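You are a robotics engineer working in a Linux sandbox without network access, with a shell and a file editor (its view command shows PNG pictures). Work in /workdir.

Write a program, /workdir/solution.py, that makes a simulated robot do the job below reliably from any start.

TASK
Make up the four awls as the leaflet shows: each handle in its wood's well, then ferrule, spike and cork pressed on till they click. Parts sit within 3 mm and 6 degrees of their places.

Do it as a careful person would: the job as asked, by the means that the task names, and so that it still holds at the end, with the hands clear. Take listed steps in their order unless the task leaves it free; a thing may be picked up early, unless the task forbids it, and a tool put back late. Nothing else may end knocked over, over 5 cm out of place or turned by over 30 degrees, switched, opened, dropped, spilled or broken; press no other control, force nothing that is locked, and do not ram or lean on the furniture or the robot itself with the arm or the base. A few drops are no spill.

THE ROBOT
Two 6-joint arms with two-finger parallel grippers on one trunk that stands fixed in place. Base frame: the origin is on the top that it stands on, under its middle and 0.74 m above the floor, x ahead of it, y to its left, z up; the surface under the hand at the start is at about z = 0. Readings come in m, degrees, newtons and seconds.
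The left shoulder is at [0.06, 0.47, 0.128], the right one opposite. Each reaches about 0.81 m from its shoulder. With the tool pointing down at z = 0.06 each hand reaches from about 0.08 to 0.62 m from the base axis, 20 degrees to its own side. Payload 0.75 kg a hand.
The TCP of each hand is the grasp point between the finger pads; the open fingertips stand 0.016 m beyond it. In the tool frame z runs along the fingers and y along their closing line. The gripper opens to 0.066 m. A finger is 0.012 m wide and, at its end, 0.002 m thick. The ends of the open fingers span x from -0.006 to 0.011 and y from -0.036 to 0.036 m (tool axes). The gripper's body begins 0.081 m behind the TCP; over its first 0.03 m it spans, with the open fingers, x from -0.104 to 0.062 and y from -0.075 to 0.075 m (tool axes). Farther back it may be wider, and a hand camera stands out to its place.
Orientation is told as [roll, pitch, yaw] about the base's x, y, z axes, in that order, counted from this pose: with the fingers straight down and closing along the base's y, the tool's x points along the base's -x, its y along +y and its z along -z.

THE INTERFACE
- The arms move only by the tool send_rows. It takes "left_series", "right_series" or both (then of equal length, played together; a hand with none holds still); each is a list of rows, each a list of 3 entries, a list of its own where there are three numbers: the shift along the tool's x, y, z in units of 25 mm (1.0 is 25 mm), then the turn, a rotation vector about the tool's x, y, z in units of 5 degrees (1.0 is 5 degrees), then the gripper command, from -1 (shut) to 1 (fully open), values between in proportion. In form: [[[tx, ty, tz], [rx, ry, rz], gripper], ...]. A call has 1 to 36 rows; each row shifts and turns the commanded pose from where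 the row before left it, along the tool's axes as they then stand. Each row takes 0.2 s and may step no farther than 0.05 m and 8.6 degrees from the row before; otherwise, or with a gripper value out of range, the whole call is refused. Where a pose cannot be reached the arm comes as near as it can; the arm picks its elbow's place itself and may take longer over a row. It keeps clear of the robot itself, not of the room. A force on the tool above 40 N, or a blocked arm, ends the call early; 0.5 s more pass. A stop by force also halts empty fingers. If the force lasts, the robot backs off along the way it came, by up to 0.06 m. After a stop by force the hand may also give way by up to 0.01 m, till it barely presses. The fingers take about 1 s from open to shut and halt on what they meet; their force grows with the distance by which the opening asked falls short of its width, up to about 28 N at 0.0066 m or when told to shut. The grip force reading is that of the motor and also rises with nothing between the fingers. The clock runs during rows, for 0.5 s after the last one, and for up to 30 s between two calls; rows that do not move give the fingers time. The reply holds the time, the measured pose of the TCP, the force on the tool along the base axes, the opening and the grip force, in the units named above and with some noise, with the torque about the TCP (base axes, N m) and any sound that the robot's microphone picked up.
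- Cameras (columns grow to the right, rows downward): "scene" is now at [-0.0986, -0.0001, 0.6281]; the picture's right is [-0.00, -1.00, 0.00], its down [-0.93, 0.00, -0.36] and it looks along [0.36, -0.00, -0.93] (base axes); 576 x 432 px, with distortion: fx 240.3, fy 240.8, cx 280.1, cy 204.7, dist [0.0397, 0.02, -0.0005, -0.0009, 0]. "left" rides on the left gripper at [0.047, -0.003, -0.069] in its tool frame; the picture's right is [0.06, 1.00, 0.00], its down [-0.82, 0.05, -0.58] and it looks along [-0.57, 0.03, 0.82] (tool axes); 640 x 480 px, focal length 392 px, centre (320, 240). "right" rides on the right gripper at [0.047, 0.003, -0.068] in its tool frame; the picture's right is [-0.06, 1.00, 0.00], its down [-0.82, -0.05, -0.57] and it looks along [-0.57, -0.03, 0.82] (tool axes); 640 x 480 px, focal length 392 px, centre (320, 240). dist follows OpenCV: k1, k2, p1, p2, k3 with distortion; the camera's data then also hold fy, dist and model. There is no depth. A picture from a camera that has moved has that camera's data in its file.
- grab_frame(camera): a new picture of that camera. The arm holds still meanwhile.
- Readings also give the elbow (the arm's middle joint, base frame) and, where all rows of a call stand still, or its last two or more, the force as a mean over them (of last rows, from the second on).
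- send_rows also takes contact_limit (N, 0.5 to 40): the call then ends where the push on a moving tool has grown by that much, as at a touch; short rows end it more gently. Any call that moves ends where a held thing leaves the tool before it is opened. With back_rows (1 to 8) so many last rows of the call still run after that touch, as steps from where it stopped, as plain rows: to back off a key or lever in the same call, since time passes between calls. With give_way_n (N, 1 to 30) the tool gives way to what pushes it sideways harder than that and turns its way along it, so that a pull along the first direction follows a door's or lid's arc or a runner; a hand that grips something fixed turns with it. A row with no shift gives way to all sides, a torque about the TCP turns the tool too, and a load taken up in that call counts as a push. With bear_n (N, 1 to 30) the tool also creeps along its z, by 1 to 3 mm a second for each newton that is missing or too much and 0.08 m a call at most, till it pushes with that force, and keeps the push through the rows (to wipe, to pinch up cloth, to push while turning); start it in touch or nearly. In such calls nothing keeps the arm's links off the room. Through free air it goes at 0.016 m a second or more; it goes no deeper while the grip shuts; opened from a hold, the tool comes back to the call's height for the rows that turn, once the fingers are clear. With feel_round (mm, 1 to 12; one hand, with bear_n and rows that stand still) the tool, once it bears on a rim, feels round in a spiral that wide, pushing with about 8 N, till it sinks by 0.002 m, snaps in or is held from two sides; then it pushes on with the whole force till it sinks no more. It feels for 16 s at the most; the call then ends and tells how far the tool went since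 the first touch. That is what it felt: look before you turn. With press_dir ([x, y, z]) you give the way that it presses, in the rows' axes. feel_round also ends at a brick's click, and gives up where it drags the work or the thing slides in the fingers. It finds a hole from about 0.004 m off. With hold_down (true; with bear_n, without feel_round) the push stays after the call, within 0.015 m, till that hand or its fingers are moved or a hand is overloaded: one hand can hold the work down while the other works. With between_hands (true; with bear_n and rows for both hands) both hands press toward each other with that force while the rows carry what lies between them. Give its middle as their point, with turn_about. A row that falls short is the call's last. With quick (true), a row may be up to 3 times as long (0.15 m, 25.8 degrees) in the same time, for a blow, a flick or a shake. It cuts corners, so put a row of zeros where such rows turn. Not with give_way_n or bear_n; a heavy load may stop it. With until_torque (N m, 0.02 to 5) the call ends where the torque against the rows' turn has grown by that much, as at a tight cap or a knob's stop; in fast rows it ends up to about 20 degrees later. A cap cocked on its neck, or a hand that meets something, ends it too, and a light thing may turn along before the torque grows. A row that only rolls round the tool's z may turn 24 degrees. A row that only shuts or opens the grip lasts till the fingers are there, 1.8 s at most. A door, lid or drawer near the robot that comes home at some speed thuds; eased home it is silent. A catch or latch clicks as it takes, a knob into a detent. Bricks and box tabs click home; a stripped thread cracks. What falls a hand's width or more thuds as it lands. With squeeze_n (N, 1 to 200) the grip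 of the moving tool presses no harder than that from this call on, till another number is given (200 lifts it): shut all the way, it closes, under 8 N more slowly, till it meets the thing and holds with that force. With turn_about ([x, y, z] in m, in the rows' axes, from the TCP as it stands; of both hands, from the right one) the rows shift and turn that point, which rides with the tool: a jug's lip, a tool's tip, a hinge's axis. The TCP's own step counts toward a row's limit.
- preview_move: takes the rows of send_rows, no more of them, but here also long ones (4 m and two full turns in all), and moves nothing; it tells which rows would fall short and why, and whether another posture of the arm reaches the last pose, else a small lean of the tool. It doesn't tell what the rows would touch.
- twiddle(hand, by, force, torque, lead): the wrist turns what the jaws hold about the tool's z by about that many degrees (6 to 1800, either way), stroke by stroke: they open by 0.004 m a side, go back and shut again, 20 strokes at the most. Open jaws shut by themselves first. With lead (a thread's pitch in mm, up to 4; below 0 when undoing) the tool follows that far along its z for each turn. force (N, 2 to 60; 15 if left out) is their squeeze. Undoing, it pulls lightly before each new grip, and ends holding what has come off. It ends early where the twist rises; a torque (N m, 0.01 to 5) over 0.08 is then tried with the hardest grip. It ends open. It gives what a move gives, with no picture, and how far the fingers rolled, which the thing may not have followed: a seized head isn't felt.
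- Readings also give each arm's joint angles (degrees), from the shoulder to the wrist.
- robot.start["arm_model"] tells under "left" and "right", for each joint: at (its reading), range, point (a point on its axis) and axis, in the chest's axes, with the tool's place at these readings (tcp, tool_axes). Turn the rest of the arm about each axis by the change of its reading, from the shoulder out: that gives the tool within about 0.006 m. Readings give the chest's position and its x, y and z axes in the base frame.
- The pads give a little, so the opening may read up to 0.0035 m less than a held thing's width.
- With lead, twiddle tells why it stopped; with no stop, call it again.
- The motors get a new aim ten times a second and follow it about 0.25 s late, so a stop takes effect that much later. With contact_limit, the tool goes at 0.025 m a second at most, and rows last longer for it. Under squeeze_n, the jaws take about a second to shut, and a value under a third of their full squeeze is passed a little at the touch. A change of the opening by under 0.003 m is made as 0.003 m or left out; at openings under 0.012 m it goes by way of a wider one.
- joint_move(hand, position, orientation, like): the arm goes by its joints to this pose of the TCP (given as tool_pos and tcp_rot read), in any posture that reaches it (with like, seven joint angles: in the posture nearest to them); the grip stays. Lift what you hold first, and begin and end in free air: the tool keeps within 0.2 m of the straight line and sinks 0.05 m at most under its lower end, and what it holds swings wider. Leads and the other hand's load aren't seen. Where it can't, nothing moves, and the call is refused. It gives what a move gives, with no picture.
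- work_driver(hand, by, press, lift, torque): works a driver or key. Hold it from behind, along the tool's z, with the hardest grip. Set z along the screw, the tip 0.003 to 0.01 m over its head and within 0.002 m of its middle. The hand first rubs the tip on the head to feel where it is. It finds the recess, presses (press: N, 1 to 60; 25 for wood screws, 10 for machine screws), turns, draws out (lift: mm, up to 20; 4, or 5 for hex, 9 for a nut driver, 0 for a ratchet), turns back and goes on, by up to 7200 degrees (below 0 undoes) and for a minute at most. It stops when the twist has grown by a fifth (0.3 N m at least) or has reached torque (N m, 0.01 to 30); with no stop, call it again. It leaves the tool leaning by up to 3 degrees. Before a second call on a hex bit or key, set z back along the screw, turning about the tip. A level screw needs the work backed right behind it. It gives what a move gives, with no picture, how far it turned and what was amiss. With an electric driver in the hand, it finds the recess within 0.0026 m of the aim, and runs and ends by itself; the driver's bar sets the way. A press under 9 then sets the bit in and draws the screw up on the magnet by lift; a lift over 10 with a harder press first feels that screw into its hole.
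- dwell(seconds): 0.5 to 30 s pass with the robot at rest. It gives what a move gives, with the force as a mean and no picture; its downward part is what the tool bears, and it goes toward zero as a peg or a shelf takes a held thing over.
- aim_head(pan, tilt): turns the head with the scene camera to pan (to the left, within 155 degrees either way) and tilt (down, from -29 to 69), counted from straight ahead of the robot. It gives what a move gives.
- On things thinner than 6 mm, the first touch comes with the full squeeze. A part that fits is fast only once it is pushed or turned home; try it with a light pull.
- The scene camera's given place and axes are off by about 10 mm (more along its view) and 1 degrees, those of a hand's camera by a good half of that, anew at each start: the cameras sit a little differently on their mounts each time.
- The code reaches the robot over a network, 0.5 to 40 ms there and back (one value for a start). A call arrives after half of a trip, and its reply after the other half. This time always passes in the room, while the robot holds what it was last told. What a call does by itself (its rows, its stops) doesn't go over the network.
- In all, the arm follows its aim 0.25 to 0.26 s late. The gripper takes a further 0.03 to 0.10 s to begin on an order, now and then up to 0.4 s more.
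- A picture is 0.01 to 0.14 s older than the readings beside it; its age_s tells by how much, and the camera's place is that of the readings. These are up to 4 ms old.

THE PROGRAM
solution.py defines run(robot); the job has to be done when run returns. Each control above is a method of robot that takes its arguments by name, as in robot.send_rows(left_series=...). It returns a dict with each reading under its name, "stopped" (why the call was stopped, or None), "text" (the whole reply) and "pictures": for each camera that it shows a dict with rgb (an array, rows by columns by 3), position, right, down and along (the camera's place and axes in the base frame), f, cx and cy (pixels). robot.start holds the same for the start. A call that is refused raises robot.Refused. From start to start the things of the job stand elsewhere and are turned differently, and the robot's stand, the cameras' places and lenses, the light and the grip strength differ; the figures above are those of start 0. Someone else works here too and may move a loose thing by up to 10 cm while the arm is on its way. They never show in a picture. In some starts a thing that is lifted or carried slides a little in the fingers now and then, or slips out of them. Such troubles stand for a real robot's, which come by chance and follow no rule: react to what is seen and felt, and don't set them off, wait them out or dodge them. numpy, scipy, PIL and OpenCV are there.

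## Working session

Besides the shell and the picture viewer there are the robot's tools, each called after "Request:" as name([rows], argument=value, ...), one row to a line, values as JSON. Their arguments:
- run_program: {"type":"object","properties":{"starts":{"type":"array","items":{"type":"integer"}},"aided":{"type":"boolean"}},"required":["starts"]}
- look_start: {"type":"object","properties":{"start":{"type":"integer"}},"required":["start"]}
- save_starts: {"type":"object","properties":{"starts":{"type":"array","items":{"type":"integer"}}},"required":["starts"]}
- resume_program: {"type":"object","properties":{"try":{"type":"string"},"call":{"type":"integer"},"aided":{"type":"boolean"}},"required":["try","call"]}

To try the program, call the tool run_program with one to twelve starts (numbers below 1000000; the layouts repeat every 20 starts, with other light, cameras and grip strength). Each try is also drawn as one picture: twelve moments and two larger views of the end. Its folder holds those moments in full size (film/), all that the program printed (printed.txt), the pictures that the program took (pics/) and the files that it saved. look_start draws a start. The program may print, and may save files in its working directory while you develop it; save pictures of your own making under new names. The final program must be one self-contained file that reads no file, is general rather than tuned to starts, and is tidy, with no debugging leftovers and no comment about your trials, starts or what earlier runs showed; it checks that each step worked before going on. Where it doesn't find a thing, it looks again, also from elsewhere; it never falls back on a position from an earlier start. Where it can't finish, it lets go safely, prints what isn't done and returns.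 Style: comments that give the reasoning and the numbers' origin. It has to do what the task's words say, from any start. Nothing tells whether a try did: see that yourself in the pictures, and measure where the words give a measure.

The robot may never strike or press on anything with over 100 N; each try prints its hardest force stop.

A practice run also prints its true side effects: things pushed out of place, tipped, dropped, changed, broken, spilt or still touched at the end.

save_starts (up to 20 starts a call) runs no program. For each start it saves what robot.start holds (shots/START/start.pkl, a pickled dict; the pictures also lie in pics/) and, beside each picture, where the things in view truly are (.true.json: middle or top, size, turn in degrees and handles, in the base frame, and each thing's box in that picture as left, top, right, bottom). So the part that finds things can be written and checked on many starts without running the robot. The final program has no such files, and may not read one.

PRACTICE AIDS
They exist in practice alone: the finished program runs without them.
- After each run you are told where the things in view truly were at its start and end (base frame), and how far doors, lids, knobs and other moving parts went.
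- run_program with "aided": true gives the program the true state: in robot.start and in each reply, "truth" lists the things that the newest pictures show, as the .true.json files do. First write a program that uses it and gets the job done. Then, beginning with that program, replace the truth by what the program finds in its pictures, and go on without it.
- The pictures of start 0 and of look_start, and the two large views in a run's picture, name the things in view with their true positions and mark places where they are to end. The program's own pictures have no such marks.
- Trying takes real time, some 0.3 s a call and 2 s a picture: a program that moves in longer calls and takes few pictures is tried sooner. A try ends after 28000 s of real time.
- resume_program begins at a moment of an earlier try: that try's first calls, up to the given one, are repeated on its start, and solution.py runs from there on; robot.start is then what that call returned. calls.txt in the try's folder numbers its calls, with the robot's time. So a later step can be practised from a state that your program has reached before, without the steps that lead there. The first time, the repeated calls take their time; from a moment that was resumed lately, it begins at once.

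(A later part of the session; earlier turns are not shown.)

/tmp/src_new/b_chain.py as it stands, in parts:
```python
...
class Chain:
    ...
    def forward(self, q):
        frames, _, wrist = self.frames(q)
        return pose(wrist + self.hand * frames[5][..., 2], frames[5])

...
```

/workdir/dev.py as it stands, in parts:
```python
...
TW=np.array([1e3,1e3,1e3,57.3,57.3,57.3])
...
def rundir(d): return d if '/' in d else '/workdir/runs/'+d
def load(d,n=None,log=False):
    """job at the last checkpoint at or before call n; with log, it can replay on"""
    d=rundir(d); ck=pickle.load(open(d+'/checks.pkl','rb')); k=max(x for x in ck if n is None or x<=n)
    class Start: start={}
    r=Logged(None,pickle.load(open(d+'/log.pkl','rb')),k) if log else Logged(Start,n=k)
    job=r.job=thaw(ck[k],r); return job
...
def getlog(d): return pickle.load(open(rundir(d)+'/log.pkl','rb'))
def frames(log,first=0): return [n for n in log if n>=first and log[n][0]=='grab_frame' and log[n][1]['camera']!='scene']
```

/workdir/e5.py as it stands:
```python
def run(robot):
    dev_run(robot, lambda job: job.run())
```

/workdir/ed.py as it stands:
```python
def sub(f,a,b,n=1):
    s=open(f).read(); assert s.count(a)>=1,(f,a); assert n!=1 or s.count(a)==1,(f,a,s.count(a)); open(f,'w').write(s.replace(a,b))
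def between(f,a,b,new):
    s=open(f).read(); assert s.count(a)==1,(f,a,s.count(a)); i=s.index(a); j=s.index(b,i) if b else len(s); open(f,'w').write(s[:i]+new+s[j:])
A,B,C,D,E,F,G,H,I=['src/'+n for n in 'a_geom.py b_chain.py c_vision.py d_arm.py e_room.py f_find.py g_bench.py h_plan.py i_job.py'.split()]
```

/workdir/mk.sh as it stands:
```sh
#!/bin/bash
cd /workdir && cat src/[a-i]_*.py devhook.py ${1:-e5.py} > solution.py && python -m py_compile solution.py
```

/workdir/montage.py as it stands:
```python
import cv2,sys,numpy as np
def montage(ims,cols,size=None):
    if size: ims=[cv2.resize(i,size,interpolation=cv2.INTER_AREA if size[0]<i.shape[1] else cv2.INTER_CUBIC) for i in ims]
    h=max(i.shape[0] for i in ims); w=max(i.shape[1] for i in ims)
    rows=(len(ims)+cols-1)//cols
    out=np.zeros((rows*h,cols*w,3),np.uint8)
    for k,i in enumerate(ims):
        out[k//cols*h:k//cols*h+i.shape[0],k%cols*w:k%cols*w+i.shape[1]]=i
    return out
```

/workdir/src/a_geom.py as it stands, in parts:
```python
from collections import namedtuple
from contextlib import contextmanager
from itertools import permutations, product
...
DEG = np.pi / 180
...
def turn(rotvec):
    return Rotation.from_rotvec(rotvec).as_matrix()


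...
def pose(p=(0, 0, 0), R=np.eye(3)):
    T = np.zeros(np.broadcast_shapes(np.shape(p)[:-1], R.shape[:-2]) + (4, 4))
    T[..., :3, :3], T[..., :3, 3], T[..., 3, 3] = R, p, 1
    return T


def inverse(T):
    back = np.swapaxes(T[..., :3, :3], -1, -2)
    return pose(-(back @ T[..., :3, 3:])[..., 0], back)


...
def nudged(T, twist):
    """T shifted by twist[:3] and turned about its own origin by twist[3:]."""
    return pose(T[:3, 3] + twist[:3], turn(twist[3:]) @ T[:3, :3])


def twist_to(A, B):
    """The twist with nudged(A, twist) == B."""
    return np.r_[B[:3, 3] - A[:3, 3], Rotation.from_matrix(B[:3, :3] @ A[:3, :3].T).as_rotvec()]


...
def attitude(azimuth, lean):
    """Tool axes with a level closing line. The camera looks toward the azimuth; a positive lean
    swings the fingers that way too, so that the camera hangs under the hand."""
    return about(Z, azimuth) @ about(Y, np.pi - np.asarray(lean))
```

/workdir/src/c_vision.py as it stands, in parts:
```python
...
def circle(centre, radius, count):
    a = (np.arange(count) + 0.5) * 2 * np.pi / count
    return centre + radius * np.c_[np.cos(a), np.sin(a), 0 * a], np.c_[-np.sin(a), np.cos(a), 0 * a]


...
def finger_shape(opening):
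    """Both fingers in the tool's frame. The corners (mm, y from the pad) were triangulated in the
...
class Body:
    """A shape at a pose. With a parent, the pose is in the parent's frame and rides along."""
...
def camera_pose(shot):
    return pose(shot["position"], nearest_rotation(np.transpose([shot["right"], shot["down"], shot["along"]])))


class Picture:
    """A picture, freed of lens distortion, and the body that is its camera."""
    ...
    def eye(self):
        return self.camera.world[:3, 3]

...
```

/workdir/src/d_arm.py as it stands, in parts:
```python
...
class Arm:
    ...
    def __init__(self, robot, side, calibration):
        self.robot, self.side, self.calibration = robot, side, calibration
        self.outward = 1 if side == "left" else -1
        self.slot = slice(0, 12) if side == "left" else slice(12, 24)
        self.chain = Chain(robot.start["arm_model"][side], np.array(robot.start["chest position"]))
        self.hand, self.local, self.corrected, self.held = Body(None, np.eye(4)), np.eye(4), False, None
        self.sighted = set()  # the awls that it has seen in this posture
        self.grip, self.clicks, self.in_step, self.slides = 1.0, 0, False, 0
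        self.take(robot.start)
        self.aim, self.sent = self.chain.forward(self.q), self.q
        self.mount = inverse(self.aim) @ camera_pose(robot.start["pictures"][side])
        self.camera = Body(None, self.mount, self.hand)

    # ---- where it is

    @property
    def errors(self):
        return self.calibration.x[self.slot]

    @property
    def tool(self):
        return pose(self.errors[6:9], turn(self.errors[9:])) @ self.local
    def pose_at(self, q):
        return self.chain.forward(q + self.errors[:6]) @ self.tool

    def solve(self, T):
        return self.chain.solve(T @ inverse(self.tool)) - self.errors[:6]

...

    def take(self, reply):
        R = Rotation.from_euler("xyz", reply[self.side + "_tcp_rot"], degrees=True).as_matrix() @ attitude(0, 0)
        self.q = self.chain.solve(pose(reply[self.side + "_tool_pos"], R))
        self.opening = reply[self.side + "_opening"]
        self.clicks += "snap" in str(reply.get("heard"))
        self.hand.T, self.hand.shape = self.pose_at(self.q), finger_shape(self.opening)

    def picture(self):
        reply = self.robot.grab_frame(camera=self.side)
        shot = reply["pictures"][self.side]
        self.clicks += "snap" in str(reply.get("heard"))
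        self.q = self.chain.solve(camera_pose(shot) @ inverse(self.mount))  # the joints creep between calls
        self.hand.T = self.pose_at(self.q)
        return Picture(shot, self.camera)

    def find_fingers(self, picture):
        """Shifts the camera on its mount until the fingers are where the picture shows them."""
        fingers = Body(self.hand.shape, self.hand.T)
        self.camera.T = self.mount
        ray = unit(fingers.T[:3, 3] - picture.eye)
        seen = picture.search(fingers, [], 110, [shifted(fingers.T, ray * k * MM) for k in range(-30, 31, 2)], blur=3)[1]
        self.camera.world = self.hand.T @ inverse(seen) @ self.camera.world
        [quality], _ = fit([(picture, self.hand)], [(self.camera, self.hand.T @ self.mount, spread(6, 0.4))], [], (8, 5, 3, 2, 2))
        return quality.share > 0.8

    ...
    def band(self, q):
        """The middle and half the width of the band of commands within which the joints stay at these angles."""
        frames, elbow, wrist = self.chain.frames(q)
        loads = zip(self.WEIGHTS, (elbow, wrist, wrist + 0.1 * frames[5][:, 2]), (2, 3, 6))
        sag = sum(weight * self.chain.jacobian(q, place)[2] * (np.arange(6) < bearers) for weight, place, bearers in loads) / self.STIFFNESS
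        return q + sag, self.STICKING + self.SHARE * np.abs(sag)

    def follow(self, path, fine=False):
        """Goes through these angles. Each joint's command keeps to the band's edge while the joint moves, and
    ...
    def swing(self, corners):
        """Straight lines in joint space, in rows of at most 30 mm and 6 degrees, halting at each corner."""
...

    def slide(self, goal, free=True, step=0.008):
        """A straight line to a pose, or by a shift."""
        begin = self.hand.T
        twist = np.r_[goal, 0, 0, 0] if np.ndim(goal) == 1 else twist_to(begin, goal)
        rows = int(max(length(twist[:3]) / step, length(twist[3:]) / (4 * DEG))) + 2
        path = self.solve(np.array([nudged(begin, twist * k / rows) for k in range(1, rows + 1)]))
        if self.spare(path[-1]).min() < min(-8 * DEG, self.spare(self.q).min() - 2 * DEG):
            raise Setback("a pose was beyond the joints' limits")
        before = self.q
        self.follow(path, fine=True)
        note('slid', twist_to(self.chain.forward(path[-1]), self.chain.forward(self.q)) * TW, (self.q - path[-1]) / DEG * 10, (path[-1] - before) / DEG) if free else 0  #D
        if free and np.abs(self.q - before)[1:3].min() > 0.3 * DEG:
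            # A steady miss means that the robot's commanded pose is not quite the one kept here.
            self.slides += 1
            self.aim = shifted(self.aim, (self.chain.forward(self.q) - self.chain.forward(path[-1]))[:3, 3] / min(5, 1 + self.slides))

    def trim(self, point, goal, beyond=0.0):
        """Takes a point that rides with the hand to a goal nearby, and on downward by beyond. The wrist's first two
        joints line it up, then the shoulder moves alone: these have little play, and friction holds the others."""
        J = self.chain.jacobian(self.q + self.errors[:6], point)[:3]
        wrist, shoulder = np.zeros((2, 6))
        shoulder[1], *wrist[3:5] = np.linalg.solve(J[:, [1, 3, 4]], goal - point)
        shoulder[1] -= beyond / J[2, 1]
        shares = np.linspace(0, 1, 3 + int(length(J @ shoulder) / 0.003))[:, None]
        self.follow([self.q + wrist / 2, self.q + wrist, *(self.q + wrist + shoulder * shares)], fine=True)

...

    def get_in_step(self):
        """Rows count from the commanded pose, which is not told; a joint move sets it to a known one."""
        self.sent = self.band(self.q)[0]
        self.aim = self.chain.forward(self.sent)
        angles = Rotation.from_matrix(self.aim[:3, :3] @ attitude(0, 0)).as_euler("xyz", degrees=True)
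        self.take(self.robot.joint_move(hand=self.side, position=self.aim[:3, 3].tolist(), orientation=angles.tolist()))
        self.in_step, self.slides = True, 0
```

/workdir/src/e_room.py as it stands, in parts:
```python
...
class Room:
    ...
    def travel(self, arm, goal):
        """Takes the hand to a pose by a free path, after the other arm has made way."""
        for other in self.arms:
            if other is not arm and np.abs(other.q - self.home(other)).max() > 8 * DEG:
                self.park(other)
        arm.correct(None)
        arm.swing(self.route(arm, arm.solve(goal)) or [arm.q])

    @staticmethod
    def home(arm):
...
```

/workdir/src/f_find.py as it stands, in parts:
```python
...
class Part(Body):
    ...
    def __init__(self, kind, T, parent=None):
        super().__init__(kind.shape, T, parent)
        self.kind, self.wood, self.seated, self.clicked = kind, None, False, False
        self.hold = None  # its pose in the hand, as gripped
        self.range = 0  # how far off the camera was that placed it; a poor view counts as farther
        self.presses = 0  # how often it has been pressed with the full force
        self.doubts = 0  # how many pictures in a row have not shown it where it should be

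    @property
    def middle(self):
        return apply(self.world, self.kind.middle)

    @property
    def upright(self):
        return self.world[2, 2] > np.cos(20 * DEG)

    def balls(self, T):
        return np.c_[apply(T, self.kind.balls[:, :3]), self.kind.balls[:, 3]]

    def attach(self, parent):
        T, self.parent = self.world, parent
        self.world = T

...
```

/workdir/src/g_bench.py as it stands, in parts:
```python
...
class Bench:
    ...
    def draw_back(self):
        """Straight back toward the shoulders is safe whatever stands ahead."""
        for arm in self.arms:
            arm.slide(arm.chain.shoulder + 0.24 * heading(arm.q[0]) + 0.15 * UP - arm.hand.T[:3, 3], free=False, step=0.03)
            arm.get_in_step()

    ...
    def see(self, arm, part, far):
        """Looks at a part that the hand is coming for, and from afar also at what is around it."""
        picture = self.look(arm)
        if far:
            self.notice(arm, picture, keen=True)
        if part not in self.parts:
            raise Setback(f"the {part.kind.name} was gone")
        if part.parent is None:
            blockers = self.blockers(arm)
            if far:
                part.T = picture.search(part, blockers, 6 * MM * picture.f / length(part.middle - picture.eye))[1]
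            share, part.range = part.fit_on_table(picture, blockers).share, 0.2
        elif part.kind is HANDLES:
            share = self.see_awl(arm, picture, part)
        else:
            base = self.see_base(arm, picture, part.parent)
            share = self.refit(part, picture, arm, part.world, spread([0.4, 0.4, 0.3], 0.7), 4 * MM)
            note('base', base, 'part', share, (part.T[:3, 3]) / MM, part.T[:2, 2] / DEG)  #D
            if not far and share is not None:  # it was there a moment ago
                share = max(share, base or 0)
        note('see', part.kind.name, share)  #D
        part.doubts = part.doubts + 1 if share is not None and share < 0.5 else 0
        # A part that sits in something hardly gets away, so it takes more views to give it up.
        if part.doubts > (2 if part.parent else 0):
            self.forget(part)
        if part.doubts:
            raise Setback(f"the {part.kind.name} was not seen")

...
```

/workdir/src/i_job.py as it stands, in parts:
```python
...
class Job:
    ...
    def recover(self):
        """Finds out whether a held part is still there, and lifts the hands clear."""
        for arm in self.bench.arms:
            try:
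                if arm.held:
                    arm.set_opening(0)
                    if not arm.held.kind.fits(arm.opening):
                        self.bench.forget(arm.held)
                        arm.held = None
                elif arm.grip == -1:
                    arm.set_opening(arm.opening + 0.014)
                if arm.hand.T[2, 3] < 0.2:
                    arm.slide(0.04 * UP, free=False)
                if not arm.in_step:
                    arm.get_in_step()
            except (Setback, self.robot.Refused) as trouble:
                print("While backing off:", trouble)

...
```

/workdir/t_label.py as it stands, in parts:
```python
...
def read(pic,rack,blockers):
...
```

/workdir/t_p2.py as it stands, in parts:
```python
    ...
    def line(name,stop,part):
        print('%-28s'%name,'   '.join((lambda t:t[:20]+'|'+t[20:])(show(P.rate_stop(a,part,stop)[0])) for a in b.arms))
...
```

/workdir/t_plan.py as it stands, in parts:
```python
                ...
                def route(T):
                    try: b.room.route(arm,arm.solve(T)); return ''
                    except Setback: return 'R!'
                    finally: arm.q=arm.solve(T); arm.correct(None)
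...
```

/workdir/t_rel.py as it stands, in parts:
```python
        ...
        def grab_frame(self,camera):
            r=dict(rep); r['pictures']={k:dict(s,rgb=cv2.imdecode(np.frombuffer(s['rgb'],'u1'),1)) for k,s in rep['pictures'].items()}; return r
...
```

```bash
cd /workdir && cat > t_x.py <<'EOF'
from dev import *
for run in sys.argv[1:]:
    log=getlog(run); job=load(run,200)
    for s,side in enumerate(('left','right')):
        arm=job.bench.arms[s]; A=[];y=[];w=[];J=[];ns=[]
        for n in frames(log):
            name,kw,rep=log[n]
            if kw['camera']!=side or log[n-1][0]!='send_rows' or side+'_series' not in log[n-1][1]: continue
            arm.take(log[n-1][2]); T=arm.chain.forward(arm.q); Tp=camera_pose(rep['pictures'][side])@inverse(arm.mount)
            tw=twist_to(T,Tp)*TW; A.append(np.c_[np.eye(3),T[:3,:3]]); y.append(tw[:3]); w.append(tw[3:]); ns.append(n)
            ja=np.radians(np.array(log[n-1][2][side+'_joint angles']))[[0,1,3,4,5,6]]
            J.append(twist_to(T,arm.chain.forward(ja))*TW)
        A=np.vstack(A); 
        for name,v in (('pos',y),('rot',w)):
            v=np.ravel(v); x=np.linalg.lstsq(A,v,rcond=None)[0]; r=(v-A@x).reshape(-1,3); print(run,side,name,'base',x[:3],'tool',x[3:],'res',r.std(0),np.abs(r).max(0))
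        print('   joints-reading',np.mean(J,0),np.std(J,0))
EOF
python t_x.py 034_start0 034_start6 034_start8; cat src/b_chain.py
```

```text
034_start0 left pos base [ 0.87 -0.03 -0.31] tool [ 0.92  0.17 -0.10] res [0.18 0.16 0.14] [0.50 0.49 0.33]
034_start0 left rot base [-0.05  0.04 -0.02] tool [-0.07 -0.01  0.03] res [0.03 0.03 0.03] [0.10 0.07 0.07]
   joints-reading [-30.29 638.99  17.89   2.51   0.04  76.41] [  9.30 207.03  18.55   2.43   0.07  78.98]
034_start0 right pos base [-0.95  0.38  0.09] tool [-0.87 -0.32  0.19] res [0.17 0.13 0.19] [0.46 0.35 0.80]
034_start0 right rot base [-0.05  0.04 -0.03] tool [-0.07 -0.04  0.01] res [0.03 0.03 0.03] [0.09 0.07 0.11]
   joints-reading [-30.97 -38.11  28.11  -0.02   0.00   0.04] [11.16  9.68 13.85  0.06  0.05  0.05]
034_start6 left pos base [-0.54  0.83 -0.12] tool [-0.53 -0.78 -0.31] res [0.13 0.16 0.15] [0.38 0.49 0.48]
034_start6 left rot base [-0.02  0.09  0.00] tool [-0.05 -0.10  0.05] res [0.03 0.03 0.03] [0.07 0.08 0.06]
   joints-reading [-28.81 704.53  20.91   3.64   0.03  42.52] [ 11.18 244.26  17.12   3.78   0.09 104.56]
034_start6 right pos base [-0.14 -1.10  0.01] tool [-0.15  1.13  0.01] res [0.15 0.17 0.16] [0.53 0.58 0.51]
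034_start6 right rot base [-0.01  0.10  0.01] tool [ 0.00 -0.12  0.05] res [0.03 0.03 0.03] [0.07 0.09 0.10]
   joints-reading [-31.61 -40.26  15.78  -0.02   0.01   0.04] [12.57 13.44 18.94  0.06  0.05  0.05]
034_start8 left pos base [ 1.03 -0.42 -0.24] tool [ 1.01  0.72 -0.06] res [0.17 0.15 0.15] [0.54 0.47 0.44]
034_start8 left rot base [ 0.02 -0.07  0.01] tool [ 0.01  0.01 -0.03] res [0.03 0.03 0.03] [0.07 0.08 0.07]
   joints-reading [-30.16 693.16  22.86  -1.92   0.02  27.34] [  8.81 206.40  15.31   6.72   0.07  92.39]
034_start8 right pos base [-0.60  0.93  0.06] tool [-0.64 -1.13  0.16] res [0.13 0.17 0.16] [0.48 0.56 0.44]
034_start8 right rot base [ 0.02 -0.07  0.01] tool [0.05 0.10 0.04] res [0.03 0.03 0.04] [0.09 0.06 0.10]
   joints-reading [-28.41 -36.62  29.39  -0.04   0.00   0.04] [14.35  9.55 16.19  0.06  0.05  0.06]


# ---------------------------------------------------------------- kinematics

class Chain:
    """One arm, with the lengths of the robot's own model. Its angles are: the bearing of the arm,
    the upper arm's tilt from upright, the elbow's bend, and the wrist's roll, pitch and roll."""

    def __init__(self, model, chest):
        shoulder, elbow, wrist, tcp = np.array([*np.array(model["point"])[[1, 3, 5]], model["tcp"]]) + chest
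        self.shoulder = shoulder
        self.upper, self.fore, self.hand = length(elbow - shoulder), length(wrist - elbow), length(tcp - wrist)

    def frames(self, q):
        """The frames that follow each joint, and the places of the elbow and the wrist."""
        frames = [about(Z, q[..., 0])]
        for k, axis in enumerate((Y, Y, Z, Y, Z), 1):
            frames.append(frames[-1] @ about(axis, q[..., k]))
        elbow = self.shoulder + self.upper * frames[1][..., 2]
        return frames, elbow, elbow + self.fore * frames[2][..., 2]

    def forward(self, q):
        frames, _, wrist = self.frames(q)
        return pose(wrist + self.hand * frames[5][..., 2], frames[5])

    def jacobian(self, q, point):
        """The shift of a point that rides with the tool, and the tool's turn, per joint angle."""
        frames, elbow, wrist = self.frames(q)
        axes = np.array([frame[:, axis] for frame, axis in zip(frames, (Z, Y, Y, Z, Y, Z))])
        places = np.array([self.shoulder, self.shoulder, elbow, wrist, wrist, wrist])
        return np.vstack([np.cross(axes, point - places).T, axes.T])

    def solve(self, T):
        """The angles for a tool pose, elbow up and wrist pitched down. Out of reach, the elbow is straight."""
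        to_wrist = T[..., :3, 3] - self.hand * T[..., :3, 2] - self.shoulder
        bend = np.arccos(np.clip((length(to_wrist) ** 2 - self.upper ** 2 - self.fore ** 2) / (2 * self.upper * self.fore), -1, 1))
        tilt = angle_between(to_wrist, UP) - np.arctan2(self.fore * np.sin(bend), self.upper + self.fore * np.cos(bend))
        bearing = azimuth_of(to_wrist)
        R = np.swapaxes(about(Z, bearing) @ about(Y, tilt + bend), -1, -2) @ T[..., :3, :3]
        return np.stack([bearing, tilt, bend, azimuth_of(R[..., 2]), np.arccos(np.clip(R[..., 2, 2], -1, 1)),
                         np.arctan2(R[..., 2, 1], -R[..., 2, 0])], -1)
```

```bash
cd /workdir && cat > t_x.py <<'EOF'
from dev import *
for run in sys.argv[1:]:
    log=getlog(run); ck=sorted(pickle.load(open(rundir(run)+'/checks.pkl','rb')))
    for s,side in enumerate(('left','right')):
        out=[]
        for n in sorted(log):
            name,kw,rep=log[n]
            if name=='joint_move' and kw['hand']==side:
                C=pose(kw['position'],Rotation.from_euler('xyz',kw['orientation'],degrees=True).as_matrix()@attitude(0,0)); out.append('JM%d'%n)
            elif name=='send_rows' and side+'_series' in kw and out:
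                for t,r,g in kw[side+'_series']: C=C@pose(np.array(t)*0.025,turn(np.array(r)*5*DEG))
            if n in ck[3::8]: out.append((twist_to(C,load(run,n).bench.arms[s].aim)*TW)[:3].round(1).tolist())
        print(run,side,*out)
EOF
python t_x.py 034_start0 034_start6 034_start8
```

```text
034_start0 left JM2 [1.2, -0.3, -0.9] [1.6, -1.0, -0.2] [0.5, -1.7, -1.5] [0.9, -2.2, -1.9] [0.6, -1.9, -1.8] [0.6, -1.2, -1.0] JM618
034_start0 right JM4 [-0.0, 0.0, 0.0] [0.1, 0.4, -0.5] [0.1, 0.4, -0.5] [-0.3, 0.7, -0.1] [0.2, -0.9, 0.1] [1.0, 0.2, -0.0]
034_start6 left JM2 [0.2, 0.2, -1.3] [1.0, 0.5, -1.2] [2.4, 1.1, -0.6] [3.0, 0.9, -1.0] [3.0, 0.9, -1.0] [3.1, 0.5, -1.4] [2.5, 0.5, -1.5]
034_start6 right JM4 [0.5, 0.8, -1.7] [0.5, 0.8, -1.7] [0.5, 0.8, -1.7] [-0.6, 0.8, -1.8] [-2.0, -1.8, -1.7] [-2.3, -2.6, -2.3] [-3.3, -2.3, -2.8]
034_start8 left JM2 [1.0, -1.8, -1.3] [0.8, -2.0, -2.4] [-0.1, -2.7, -5.1] [-1.4, -1.3, -2.9] [-1.1, -2.0, -2.5] [-0.9, -1.0, -1.9] [-0.5, 0.3, -0.7]
034_start8 right JM4 [-0.0, -0.0, 0.0] [-0.0, -0.0, 0.0] [-0.0, -0.0, 0.0] [1.6, 1.2, -0.5] [1.2, 1.5, -2.2] [1.1, 1.0, -1.6] [1.5, 1.4, -2.9]
```

```bash
cd /workdir && cat > t_cmd.py <<'EOF'
from dev import *
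def bias(log,arm):
    A=[];y=[];w=[]; side=arm.side
    for n in frames(log):
        name,kw,rep=log[n]
        if kw['camera']!=side or log[n-1][0]!='send_rows' or side+'_series' not in log[n-1][1]: continue
        T=rd(log[n-1][2],side); Tp=camera_pose(rep['pictures'][side])@inverse(rd(log[0][2],side)@inverse(rd(log[0][2],side))@inverse(rd(log[0][2],side))@camera_pose(log[0][2]['pictures'][side]))
        tw=twist_to(T,Tp); A.append(np.c_[np.eye(3),T[:3,:3]]); y.append(tw[:3]); w.append(tw[3:])
    A=np.vstack(A); return np.r_[np.linalg.lstsq(A,np.ravel(y),rcond=None)[0][:3],np.linalg.lstsq(A,np.ravel(w),rcond=None)[0][:3]]
def rd(rep,side): return pose(rep[side+'_tool_pos'],Rotation.from_euler('xyz',rep[side+'_tcp_rot'],degrees=True).as_matrix()@attitude(0,0))
def table(run,s):
    log=getlog(run); arm=load(run,200).bench.arms[s]; side=arm.side; b=bias(log,arm); rows=[]; C=None
    for n in sorted(log):
        name,kw,rep=log[n]
        if name=='joint_move' and kw['hand']==side:
            C=pose(kw['position'],Rotation.from_euler('xyz',kw['orientation'],degrees=True).as_matrix()@attitude(0,0)); prev=None
        elif name=='send_rows' and side+'_series' in kw and C is not None:
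            Cs=[]
            for t,r,g in kw[side+'_series']: C=C@pose(np.array(t)*0.025,turn(np.array(r)*5*DEG)); Cs.append(C)
            if rep['stopped']: C=None; continue
            q=arm.chain.solve(nudged(rd(rep,side),b)); qc=arm.chain.solve(np.array(Cs)); mid,half=arm.band(q)
            if prev is not None: rows.append(dict(n=n,q=q,qc=qc,mid=mid,half=half,prev=prev,f=rep[side+'_force'],C=C))
            prev=q
    return rows,b,arm
if __name__=='__main__':
  np.set_printoptions(precision=2)
  for run in sys.argv[1:]:
    for s in (0,1):
        rows,b,arm=table(run,s); R=np.array([(r['qc'][-1]-r['mid'])/DEG for r in rows if len(r['qc'])>6]); print(run,s,'b',b*TW)
        for part in np.array_split(R,4): print('    ',np.median(part,0),'mad',np.median(np.abs(part-np.median(part,0)),0))
EOF
python t_cmd.py 034_start0 034_start6 034_start8
```

```text
034_start0 0 b [ 0.87 -0.03 -0.31 -0.05  0.04 -0.02]
     [-0.17 -0.52  0.38  0.10 -0.10 -0.19] mad [0.08 0.12 0.15 0.09 0.14 0.10]
     [-0.24 -0.66  0.80  0.22 -0.48 -0.11] mad [0.09 0.11 0.17 0.06 0.14 0.16]
     [-0.13 -0.82  0.77  0.26 -0.46  0.14] mad [0.11 0.17 0.24 0.05 0.14 0.15]
     [-0.10 -0.34  0.48  0.15 -0.18 -0.08] mad [0.07 0.17 0.14 0.10 0.19 0.15]
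034_start0 1 b [-0.95  0.38  0.09 -0.05  0.04 -0.03]
     [-0.12 -0.14  0.19 -0.01 -0.10 -0.13] mad [0.07 0.12 0.13 0.07 0.12 0.16]
     [-0.16 -0.11  0.18 -0.12 -0.19  0.12] mad [0.06 0.10 0.20 0.10 0.19 0.18]
     [-0.04 -0.02  0.13 -0.19 -0.28  0.21] mad [0.03 0.12 0.20 0.10 0.16 0.10]
     [ 0.00  0.04  0.20 -0.10 -0.14  0.05] mad [0.07 0.19 0.28 0.09 0.20 0.18]
034_start6 0 b [-0.54  0.83 -0.12 -0.02  0.09  0.00]
     [-0.12 -0.01 -0.21  0.08  0.16 -0.14] mad [0.04 0.12 0.13 0.07 0.11 0.09]
     [-0.16  0.12 -0.37  0.06  0.25 -0.27] mad [0.06 0.12 0.10 0.06 0.12 0.10]
     [-0.26  0.19 -0.45  0.06  0.35 -0.45] mad [0.11 0.29 0.35 0.08 0.27 0.17]
     [-0.36  0.06 -0.21  0.02  0.44 -0.50] mad [0.10 0.36 0.50 0.09 0.28 0.14]
034_start6 1 b [-0.14 -1.10  0.01 -0.01  0.10  0.01]
     [ 0.08 -0.12 -0.16 -0.11  0.24  0.17] mad [0.07 0.08 0.13 0.06 0.15 0.11]
     [-0.02  0.33 -0.83 -0.08  0.52  0.41] mad [0.07 0.30 0.34 0.08 0.21 0.17]
     [ 0.06  0.56 -1.22 -0.03  0.59  0.97] mad [0.14 0.27 0.30 0.10 0.24 0.41]
     [ 0.09  1.11 -2.06 -0.13  0.97  1.51] mad [0.14 0.65 0.76 0.12 0.40 0.21]
034_start8 0 b [ 1.03 -0.42 -0.24  0.02 -0.07  0.01]
     [ 0.12 -0.61  0.63 -0.15  0.04  0.35] mad [0.10 0.13 0.16 0.07 0.11 0.21]
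     [ 0.19 -0.76  0.70 -0.29  0.24  0.71] mad [0.06 0.20 0.20 0.11 0.17 0.16]
     [ 0.30 -0.59  0.23 -0.24  0.21  0.79] mad [0.12 0.27 0.26 0.15 0.19 0.17]
     [ 0.12 -0.17  0.04 -0.13  0.16  0.43] mad [0.11 0.19 0.13 0.08 0.20 0.18]
034_start8 1 b [-0.60  0.93  0.06  0.02 -0.07  0.01]
     [-0.19 -0.41  0.33  0.08  0.02 -0.21] mad [0.13 0.18 0.22 0.08 0.17 0.18]
     [-0.02 -0.37  0.40  0.14  0.43  0.01] mad [0.03 0.15 0.28 0.14 0.27 0.13]
     [-0.09 -0.27 -0.12 -0.10  0.70  0.07] mad [0.07 0.17 0.15 0.15 0.11 0.17]
     [-0.10 -0.23 -0.10 -0.53  0.85  0.64] mad [0.08 0.20 0.22 0.33 0.16 0.28]
```

```bash
cd /workdir && cat > t_x.py <<'EOF'
from t_cmd import *
ims=[]
for run,s in (('034_start6',1),('034_start8',0),('034_start0',0)):
    rows,b,arm=table(run,s); D=np.array([twist_to(r['C'],arm.chain.forward(r['mid']))*TW for r in rows]); k=np.array([len(r['qc']) for r in rows])
    im=np.full((330,1400,3),255,'u1'); x=np.linspace(20,1380,len(D)).astype(int)
    for y in range(-2,3): cv2.line(im,(0,165-y*70),(1400,165-y*70),(200,200,200))
    for j,col in ((3,(0,0,255)),(4,(0,160,0)),(5,(255,0,0))):
        for xi,d in zip(x,D[:,j]): cv2.circle(im,(int(xi),int(165-70*d)),2,col,-1)
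    for xi,kk,r in zip(x,k,rows):
        cv2.line(im,(int(xi),329),(int(xi),329-int(kk)),(0,0,0))
    for xi,r in list(zip(x,rows))[::15]: cv2.putText(im,str(r['n']),(int(xi),12),0,0.35,(0,0,0))
    ims.append(im)
cv2.imwrite('v/m.png',np.vstack(ims))
EOF
python t_x.py
```

```text
(no output)
```

View /workdir/v/m.png

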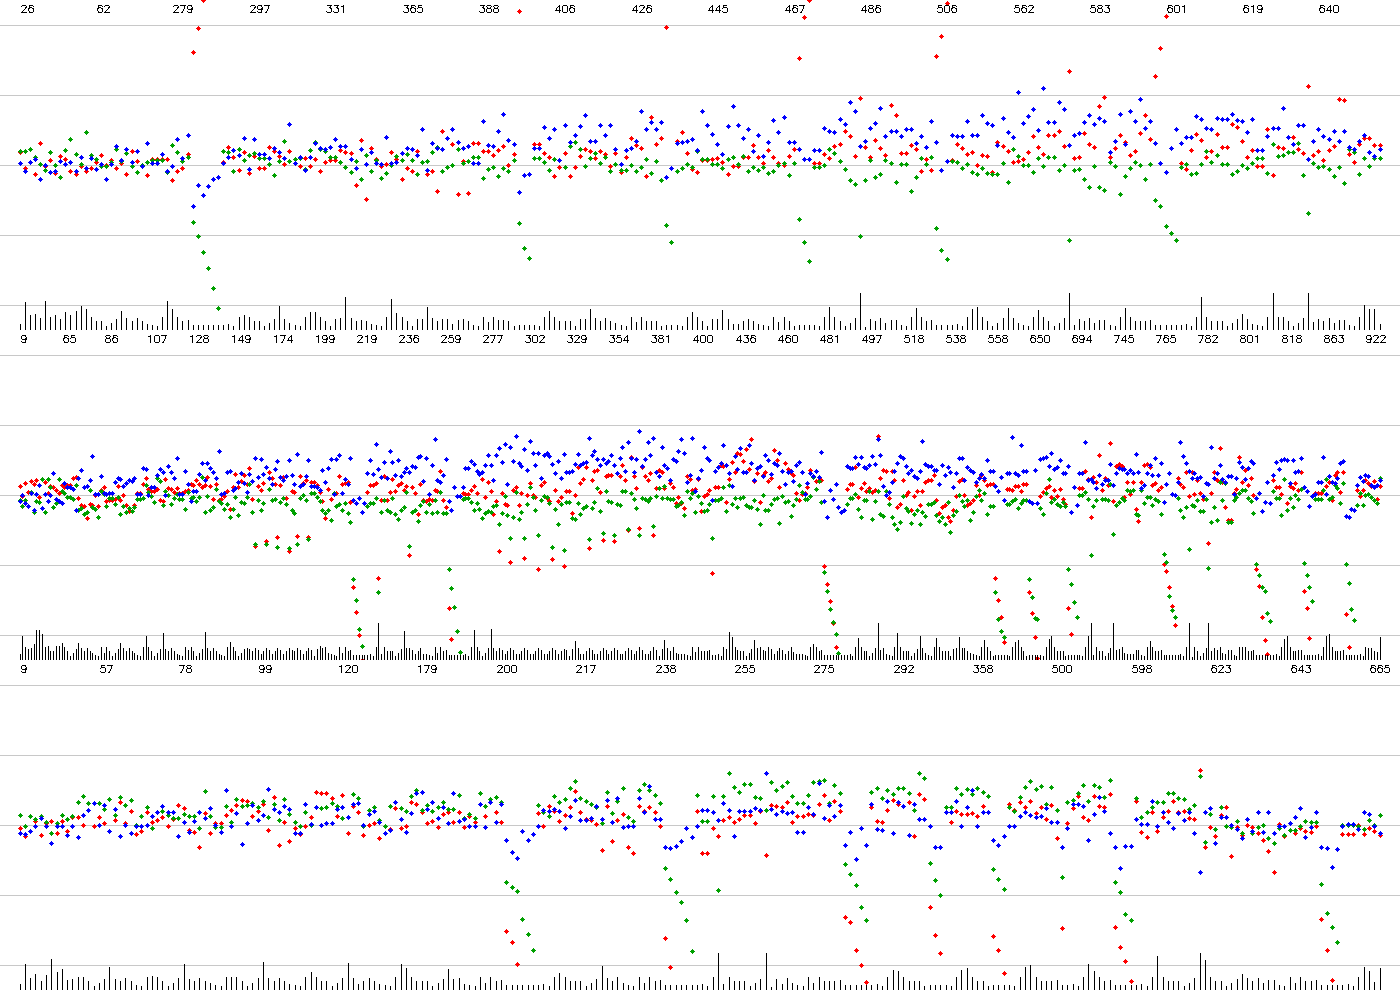

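```bash
cd /workdir && python - <<'EOF'
from ed import *
between(D,"        self.grip, self.clicks, self.in_step, self.slides","    # ---- where it is",'''        self.grip, self.clicks, self.in_step = 1.0, 0, False
        # The tool's readings are off by a steady twist of about a millimetre. The sums are for its least-squares
        # estimate, and begin with the weight of a guess of zero.
        self.bias, self.sums = np.zeros(6), np.c_[0.05 * np.eye(3), np.zeros((3, 2))]
        self.take(robot.start)
        self.aim, self.sent = self.chain.forward(self.q), self.q
        self.first = self.read, camera_pose(robot.start["pictures"][side])
        self.camera = Body(None, self.mount, self.hand)

''')
sub(D,'''    @property
    def tool(self):''','''    @property
    def mount(self):
        """The camera's pose on the tool, as the robot tells it."""
        return inverse(nudged(self.first[0], -self.bias)) @ self.first[1]

    @property
    def tool(self):''')
between(D,"    def take(self, reply):","    def find_fingers",'''    def take(self, reply):
        R = Rotation.from_euler("xyz", reply[self.side + "_tcp_rot"], degrees=True).as_matrix() @ attitude(0, 0)
        self.read, self.angles = pose(reply[self.side + "_tool_pos"], R), reply[self.side + "_joint angles"]
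        self.q = self.chain.solve(nudged(self.read, -self.bias))
        self.opening = reply[self.side + "_opening"]
        self.clicks += "snap" in str(reply.get("heard"))
        self.hand.T, self.hand.shape = self.pose_at(self.q), finger_shape(self.opening)

    def picture(self):
        """Takes a picture. The camera's place is free of the readings' bias, which thus shows as the hand turns."""
        reply = self.robot.grab_frame(camera=self.side)
        shot = reply["pictures"][self.side]
        self.clicks += "snap" in str(reply.get("heard"))
        turned = np.eye(3) - self.read[:3, :3] @ self.first[0][:3, :3].T
        miss = twist_to(camera_pose(shot) @ inverse(self.first[1]) @ self.first[0], self.read)
        self.sums += turned.T @ np.c_[turned, miss[:3], miss[3:]]
        self.bias = np.linalg.solve(self.sums[:, :3], self.sums[:, 3:]).T.ravel()
        self.q = self.chain.solve(camera_pose(shot) @ inverse(self.mount))  # the joints creep between calls
        self.hand.T = self.pose_at(self.q)
        return Picture(shot, self.camera)

''')
between(D,"        if free and np.abs(self.q - before)","\n    def trim(","")
sub(D,"        before = self.q\n        self.follow(path, fine=True)","        before = self.q  #D\n        self.follow(path, fine=True)")
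sub(D,"def slide(self, goal, free=True, step=0.008):","def slide(self, goal, step=0.008):")
sub(D," / DEG) if free else 0  #D"," / DEG)  #D")
between(D,"    def get_in_step(self):",None,'''    def get_in_step(self):
        """Rows count from the commanded pose, which is not told and strays over long moves; a joint move sets it to a known one."""
        sent = self.band(self.q)[0]
        aim = self.chain.forward(sent)
        angles = Rotation.from_matrix(aim[:3, :3] @ attitude(0, 0)).as_euler("xyz", degrees=True)
        self.take(self.robot.joint_move(hand=self.side, position=aim[:3, 3].tolist(), orientation=angles.tolist(), like=self.angles))
        self.sent, self.aim, self.in_step = sent, aim, True
''')
for f in (G,I):
    s=open(f).read().replace(", free=False",""); open(f,'w').write(s)
sub(E,'''        arm.swing(self.route(arm, arm.solve(goal)) or [arm.q])
''','''        arm.swing(self.route(arm, arm.solve(goal)) or [arm.q])
        arm.get_in_step()
''')
sub(E,'''        if not arm.in_step:
            arm.get_in_step()
''','')
EOF
grep -n "in_step\|free=" src/*.py | cut -c1-150; cat src/a_geom.py | sed -n 1,102p | grep -n -A8 "def nudged\|def twist_to"
```

```text
src/d_arm.py:74:        self.grip, self.clicks, self.in_step = 1.0, 0, False
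src/d_arm.py:160:                self.aim, self.sent, self.in_step = self.chain.forward(self.q), self.q, False
src/d_arm.py:254:    def get_in_step(self):
src/d_arm.py:260:        self.sent, self.aim, self.in_step = sent, aim, True
src/e_room.py:120:        arm.get_in_step()
src/g_bench.py:67:            arm.get_in_step()
src/i_job.py:266:                if not arm.in_step:
src/i_job.py:267:                    arm.get_in_step()
67:def nudged(T, twist):
68-    """T shifted by twist[:3] and turned about its own origin by twist[3:]."""
69-    return pose(T[:3, 3] + twist[:3], turn(twist[3:]) @ T[:3, :3])
70-
71-
72:def twist_to(A, B):
73-    """The twist with nudged(A, twist) == B."""
74-    return np.r_[B[:3, 3] - A[:3, 3], Rotation.from_matrix(B[:3, :3] @ A[:3, :3].T).as_rotvec()]
75-
76-
77-def angle_between(a, b):
78-    return np.arctan2(length(np.cross(a, b)), np.sum(a * b, -1))
79-
80-
```

```bash
cd /workdir && python - <<'EOF'
from ed import *
sub(D,"self.grip, self.clicks, self.in_step = 1.0, 0, False","self.grip, self.clicks = 1.0, 0")
sub(D,"self.aim, self.sent, self.in_step = self.chain.forward(self.q), self.q, False","self.aim, self.sent = self.chain.forward(self.q), self.q")
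between(D,"        self.take(self.robot.joint_move(",None,'''        with suppress(self.robot.Refused):  # then nothing has changed
            self.take(self.robot.joint_move(hand=self.side, position=aim[:3, 3].tolist(), orientation=angles.tolist(), like=self.angles))
            self.sent, self.aim = sent, aim
''')
sub(I,"""                if not arm.in_step:
                    arm.get_in_step()""","""                arm.get_in_step()""")
sub(A,"import contextmanager","import contextmanager, suppress")
EOF
./mk.sh e5.py && python lint.py; awk -F'[][]' '$2>=490 && $2<=521' runs/034_start0/printed.txt | grep -v ' slid \|look \|approach' | cut -c1-130; awk -F'[][]' '$2>=398 && $2<=413' runs/034_start8/printed.txt | grep -v ' slid \|look \|approach' | cut -c1-130
```

```text
unused ['BOX_EDGES', 'base64', 'os', 'run']
unused methods ['persistent_id', 'persistent_load']
odd attrs []
[492] press plan left 0.41 10.00
[492] press plan right 0.74 15.00
[495] base 0.86 part 0.89 [ -0.4   0.2 132.9] [ 0.2 -0.3]
[495] see cork 0.89
[497] base 0.94 part 0.94 [ -0.5   0.4 133.0] [ 0.4 -0.7]
[497] see cork 0.94
[498] trim [ 0.0 -0.3  2.1]
[499] trim [ 0.3 -0.3 -2.7]
[502] press 3 [-1.3  2.2 -0.5] [-3.3, 5.0, 3.5] 0.00 False
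[506] SETBACK the cork did not click
[506] press plan left 1.13 15.00
[506] press plan right 0.91 15.00
[509] base 0.82 part 0.89 [ -0.3  -0.1 132.9] [ 0.2 -0.5]
[509] see cork 0.89
[511] base 0.88 part 0.90 [ -0.3  -0.5 132.9] [0.1 0.2]
[511] see cork 0.90
[512] trim [ 0.1  0.4 -2.0]
[513] trim [-0.5  0.3 -0.6]
[515] press 3 [-0.7 -1.9 -3.2] [-3.2, -6.4, 0.8] 0.00 False
[516] press 6 [ 0.0 -1.3 -3.8] [1.1, 0.8, 10.7] 0.00 False
[517] press 9 [-0.2 -1.3 -4.2] [0.4, 1.9, 13.3] 0.00 False
[518] !! None snap
[518] press 12 [-0.5 -1.3 -5.5] [1.1, 1.6, 14.4] 0.00 True
[400] press plan left 1.05 10.00
[400] press plan right 1.16 0.00
[402] base 0.91 part 0.92 [ 0.3  0.0 66.1] [ 0.1 -0.2]
[402] see ferrule 0.92
[404] base 0.92 part 0.95 [ 0.3  0.0 66.3] [-0.1 -0.4]
[404] see ferrule 0.95
[405] trim [ 0.3  0.3 -2.5]
[406] trim [-0.3 -1.1 -2.6]
[409] press 3 [-1.7  2.7 -4.5] [1.1, -2.1, 2.8] 0.01 False
[413] SETBACK the ferrule did not click
```

Request:
run_program(starts=[8,10,16,3], aided=true)

```text
start 8: the program ran to its end; ended at 1528 s after 820 calls; force stops 0; side effects: none; picture: runs/035_start8/film.png
truly, at the start (base frame, m): blackwood handle middle [0.212, 0.452, 0.04], turned -88.0 degrees; boxwood handle middle [0.216, 0.185, 0.04], turned 17.0 degrees; padauk handle middle [0.365, 0.143, 0.04], turned 136.0 degrees; purpleheart handle middle [0.311, 0.299, 0.04], turned -81.0 degrees; brass ferrule middle [0.395, 0.067, 0.007], turned 81.0 degrees; steel spike middle [0.384, -0.151, 0.052], turned 110.0 degrees; cork guard middle [0.433, 0.194, 0.008], turned -150.0 degrees; brass ferrule middle [0.051, 0.201, 0.007], turned 23.0 degrees; steel spike middle [0.398, -0.189, 0.052], turned 110.0 degrees; cork guard middle [0.317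, -0.094, 0.008], turned 123.0 degrees; brass ferrule middle [0.122, 0.061, 0.007], turned 142.0 degrees; steel spike middle [0.411, -0.226, 0.052], turned 110.0 degrees; cork guard middle [0.19, -0.363, 0.008], turned -10.0 degrees; brass ferrule middle [0.234, 0.132, 0.007], turned -63.0 degrees; steel spike middle [0.424, -0.264, 0.052], turned 110.0 degrees; cork guard middle [0.438, 0.049, 0.008], turned 57.0 degrees
truly, at the end (base frame, m): blackwood handle middle [0.32, 0.185, 0.051], turned -133.0 degrees; boxwood handle middle [0.318, 0.122, 0.05], turned 33.0 degrees; padauk handle middle [0.318, 0.058, 0.05], turned 130.0 degrees; purpleheart handle middle [0.318, -0.006, 0.05], turned -110.0 degrees; brass ferrule middle [0.318, 0.058, 0.083], turned -159.0 degrees; steel spike middle [0.325, 0.181, 0.113], turned 153.0 degrees; cork guard middle [0.318, 0.058, 0.153], turned 24.0 degrees; brass ferrule middle [0.323, 0.183, 0.084], turned 25.0 degrees; cork guard middle [0.317, -0.094, 0.008], turned 123.0 degrees; brass ferrule middle [0.318, -0.006, 0.083], turned -117.0 degrees; cork guard middle [0.256, 0.248, 0.008], turned -113.0 degrees; brass ferrule middle [0.318, 0.122, 0.083], turned -100.0 degrees; steel spike middle [0.318, 0.122, 0.112], turned 111.0 degrees; cork guard middle [0.318, -0.006, 0.153], turned -82.0 degrees; star knob middle [0.28, -0.52, 0.012], turned 90.0 degrees; leaflet middle [0.571, 0.097, 0.133], turned -91.0 degrees

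start 10: the program ran to its end; ended at 1292 s after 743 calls; force stops 0; side effects: awl spike is still touched; awl spike is still touched; picture: runs/035_start10/film.png
truly, at the start (base frame, m): blackwood handle middle [0.211, 0.146, 0.04], turned -34.0 degrees; boxwood handle middle [0.349, 0.279, 0.04], turned 2.0 degrees; padauk handle middle [0.212, 0.236, 0.04], turned -86.0 degrees; purpleheart handle middle [0.19, 0.412, 0.04], turned 92.0 degrees; brass ferrule middle [0.381, 0.053, 0.007], turned -94.0 degrees; steel spike middle [0.235, -0.174, 0.052], turned 108.0 degrees; cork guard middle [0.259, -0.041, 0.008], turned -180.0 degrees; brass ferrule middle [0.401, 0.175, 0.007], turned -52.0 degrees; steel spike middle [0.247, -0.212, 0.052], turned 108.0 degrees; cork guard middle [0.42, -0.106, 0.008], turned 21.0 degrees; brass ferrule middle [0.458, 0.383, 0.007], turned 103.0 degrees; steel spike middle [0.259, -0.25, 0.052], turned 108.0 degrees; cork guard middle [0.207, 0.076, 0.008], turned 114.0 degrees; brass ferrule middle [0.367, -0.169, 0.007], turned -86.0 degrees; steel spike middle [0.271, -0.289, 0.052], turned 108.0 degrees; cork guard middle [0.34, -0.34, 0.008], turned -162.0 degrees
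truly, at the end (base frame, m): blackwood handle middle [0.32, 0.184, 0.051], turned -19.0 degrees; boxwood handle middle [0.32, 0.125, 0.053], turned -16.0 degrees; padauk handle middle [0.318, 0.058, 0.05], turned -84.0 degrees; purpleheart handle middle [0.318, -0.006, 0.05], turned -160.0 degrees; brass ferrule middle [0.322, 0.182, 0.084], turned 37.0 degrees; steel spike middle [0.324, 0.179, 0.113], turned 173.0 degrees; cork guard middle [0.259, -0.041, 0.008], turned -180.0 degrees; brass ferrule middle [0.318, 0.058, 0.083], turned 38.0 degrees; steel spike middle [0.25, -0.214, 0.052], turned 109.0 degrees; cork guard middle [0.42, -0.106, 0.008], turned 21.0 degrees; brass ferrule middle [0.322, 0.129, 0.086], turned 69.0 degrees; steel spike middle [0.321, 0.128, 0.133], turned 106.0 degrees; cork guard middle [0.207, 0.076, 0.008], turned 114.0 degrees; brass ferrule middle [0.318, -0.006, 0.083], turned -135.0 degrees; steel spike middle [0.325, 0.134, 0.118], turned 90.0 degrees; leaflet middle [0.578, 0.056, 0.133], turned -90.0 degrees

start 16: the program ran to its end; ended at 1557 s after 825 calls; force stops 0; side effects: none; picture: runs/035_start16/film.png
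truly, at the start (base frame, m): blackwood handle middle [0.282, 0.337, 0.04], turned 174.0 degrees; boxwood handle middle [0.185, 0.175, 0.04], turned 102.0 degrees; padauk handle middle [0.308, 0.442, 0.04], turned 144.0 degrees; purpleheart handle middle [0.342, 0.147, 0.04], turned -44.0 degrees; brass ferrule middle [0.371, 0.244, 0.007], turned 60.0 degrees; steel spike middle [0.344, -0.177, 0.052], turned 67.0 degrees; brass ferrule middle [0.202, 0.334, 0.007], turned -2.0 degrees; steel spike middle [0.328, -0.214, 0.052], turned 67.0 degrees; cork guard middle [0.346, -0.037, 0.008], turned -120.0 degrees; brass ferrule middle [0.107, 0.153, 0.007], turned 165.0 degrees; steel spike middle [0.313, -0.251, 0.052], turned 67.0 degrees; cork guard middle [0.207, 0.081, 0.008], turned 52.0 degrees; brass ferrule middle [0.321, -0.078, 0.007], turned 28.0 degrees; steel spike middle [0.297, -0.288, 0.052], turned 67.0 degrees; cork guard middle [-0.003, -0.212, 0.008], turned -47.0 degrees; leaflet middle [0.53, 0.081, 0.133], turned -89.0 degrees
truly, at the end (base frame, m): blackwood handle middle [0.268, 0.186, 0.05], turned 145.0 degrees; boxwood handle middle [0.268, 0.122, 0.05], turned 114.0 degrees; padauk handle middle [0.268, 0.058, 0.05], turned 95.0 degrees; purpleheart handle middle [0.268, -0.006, 0.05], turned -63.0 degrees; brass ferrule middle [0.268, 0.058, 0.083], turned 52.0 degrees; steel spike middle [0.268, -0.006, 0.112], turned 88.0 degrees; cork guard middle [0.268, 0.122, 0.153], turned 91.0 degrees; brass ferrule middle [0.268, 0.186, 0.083], turned -13.0 degrees; steel spike middle [0.268, 0.058, 0.112], turned 88.0 degrees; cork guard middle [0.268, -0.006, 0.153], turned -57.0 degrees; brass ferrule middle [0.268, 0.122, 0.083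], turned -115.0 degrees; cork guard middle [0.268, 0.186, 0.153], turned 111.0 degrees; brass ferrule middle [0.268, -0.006, 0.083], turned 130.0 degrees; steel spike middle [0.268, 0.186, 0.112], turned 69.0 degrees; cork guard middle [0.268, 0.058, 0.153], turned -55.0 degrees; star knob middle [0.23, -0.52, 0.012], turned 90.0 degrees

start 3: the program ran to its end; ended at 1773 s after 959 calls; force stops 1, the hardest at 40 N; side effects: awl cork is still touched; picture: runs/035_start3/film.png
truly, at the start (base frame, m): blackwood handle middle [0.253, 0.304, 0.04], turned -85.0 degrees; boxwood handle middle [0.363, 0.345, 0.04], turned 106.0 degrees; padauk handle middle [0.276, 0.431, 0.04], turned 152.0 degrees; purpleheart handle middle [0.335, 0.027, 0.04], turned -20.0 degrees; brass ferrule middle [0.338, 0.184, 0.007], turned -117.0 degrees; steel spike middle [0.375, -0.125, 0.052], turned 77.0 degrees; cork guard middle [0.238, -0.122, 0.008], turned -145.0 degrees; brass ferrule middle [0.333, 0.425, 0.007], turned 161.0 degrees; steel spike middle [0.366, -0.164, 0.052], turned 77.0 degrees; cork guard middle [0.129, 0.092, 0.008], turned -71.0 degrees; brass ferrule middle [0.147, -0.017, 0.007], turned 58.0 degrees; steel spike middle [0.357, -0.203, 0.052], turned 77.0 degrees; cork guard middle [0.371, -0.066, 0.008], turned -143.0 degrees; brass ferrule middle [0.029, 0.229, 0.007], turned 56.0 degrees; steel spike middle [0.348, -0.242, 0.052], turned 77.0 degrees; cork guard middle [0.179, -0.277, 0.008], turned -81.0 degrees
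truly, at the end (base frame, m): blackwood handle middle [0.271, 0.186, 0.051], turned -97.0 degrees; boxwood handle middle [0.269, 0.123, 0.051], turned 92.0 degrees; padauk handle middle [0.268, 0.058, 0.05], turned 103.0 degrees; purpleheart handle middle [0.268, -0.006, 0.05], turned -31.0 degrees; brass ferrule middle [0.269, 0.124, 0.084], turned -7.0 degrees; steel spike middle [0.277, 0.188, 0.113], turned 66.0 degrees; cork guard middle [0.268, 0.058, 0.153], turned -4.0 degrees; brass ferrule middle [0.268, -0.006, 0.083], turned 103.0 degrees; steel spike middle [0.268, -0.006, 0.112], turned 105.0 degrees; cork guard middle [0.27, 0.127, 0.155], turned -86.0 degrees; brass ferrule middle [0.268, 0.058, 0.083], turned -19.0 degrees; steel spike middle [0.268, 0.058, 0.112], turned 86.0 degrees; cork guard middle [0.268, -0.006, 0.153], turned -24.0 degrees; brass ferrule middle [0.274, 0.187, 0.084], turned -65.0 degrees; steel spike middle [0.27, 0.125, 0.113], turned 76.0 degrees; cork guard middle [0.27, 0.117, 0.179], turned 46.0 degrees
```

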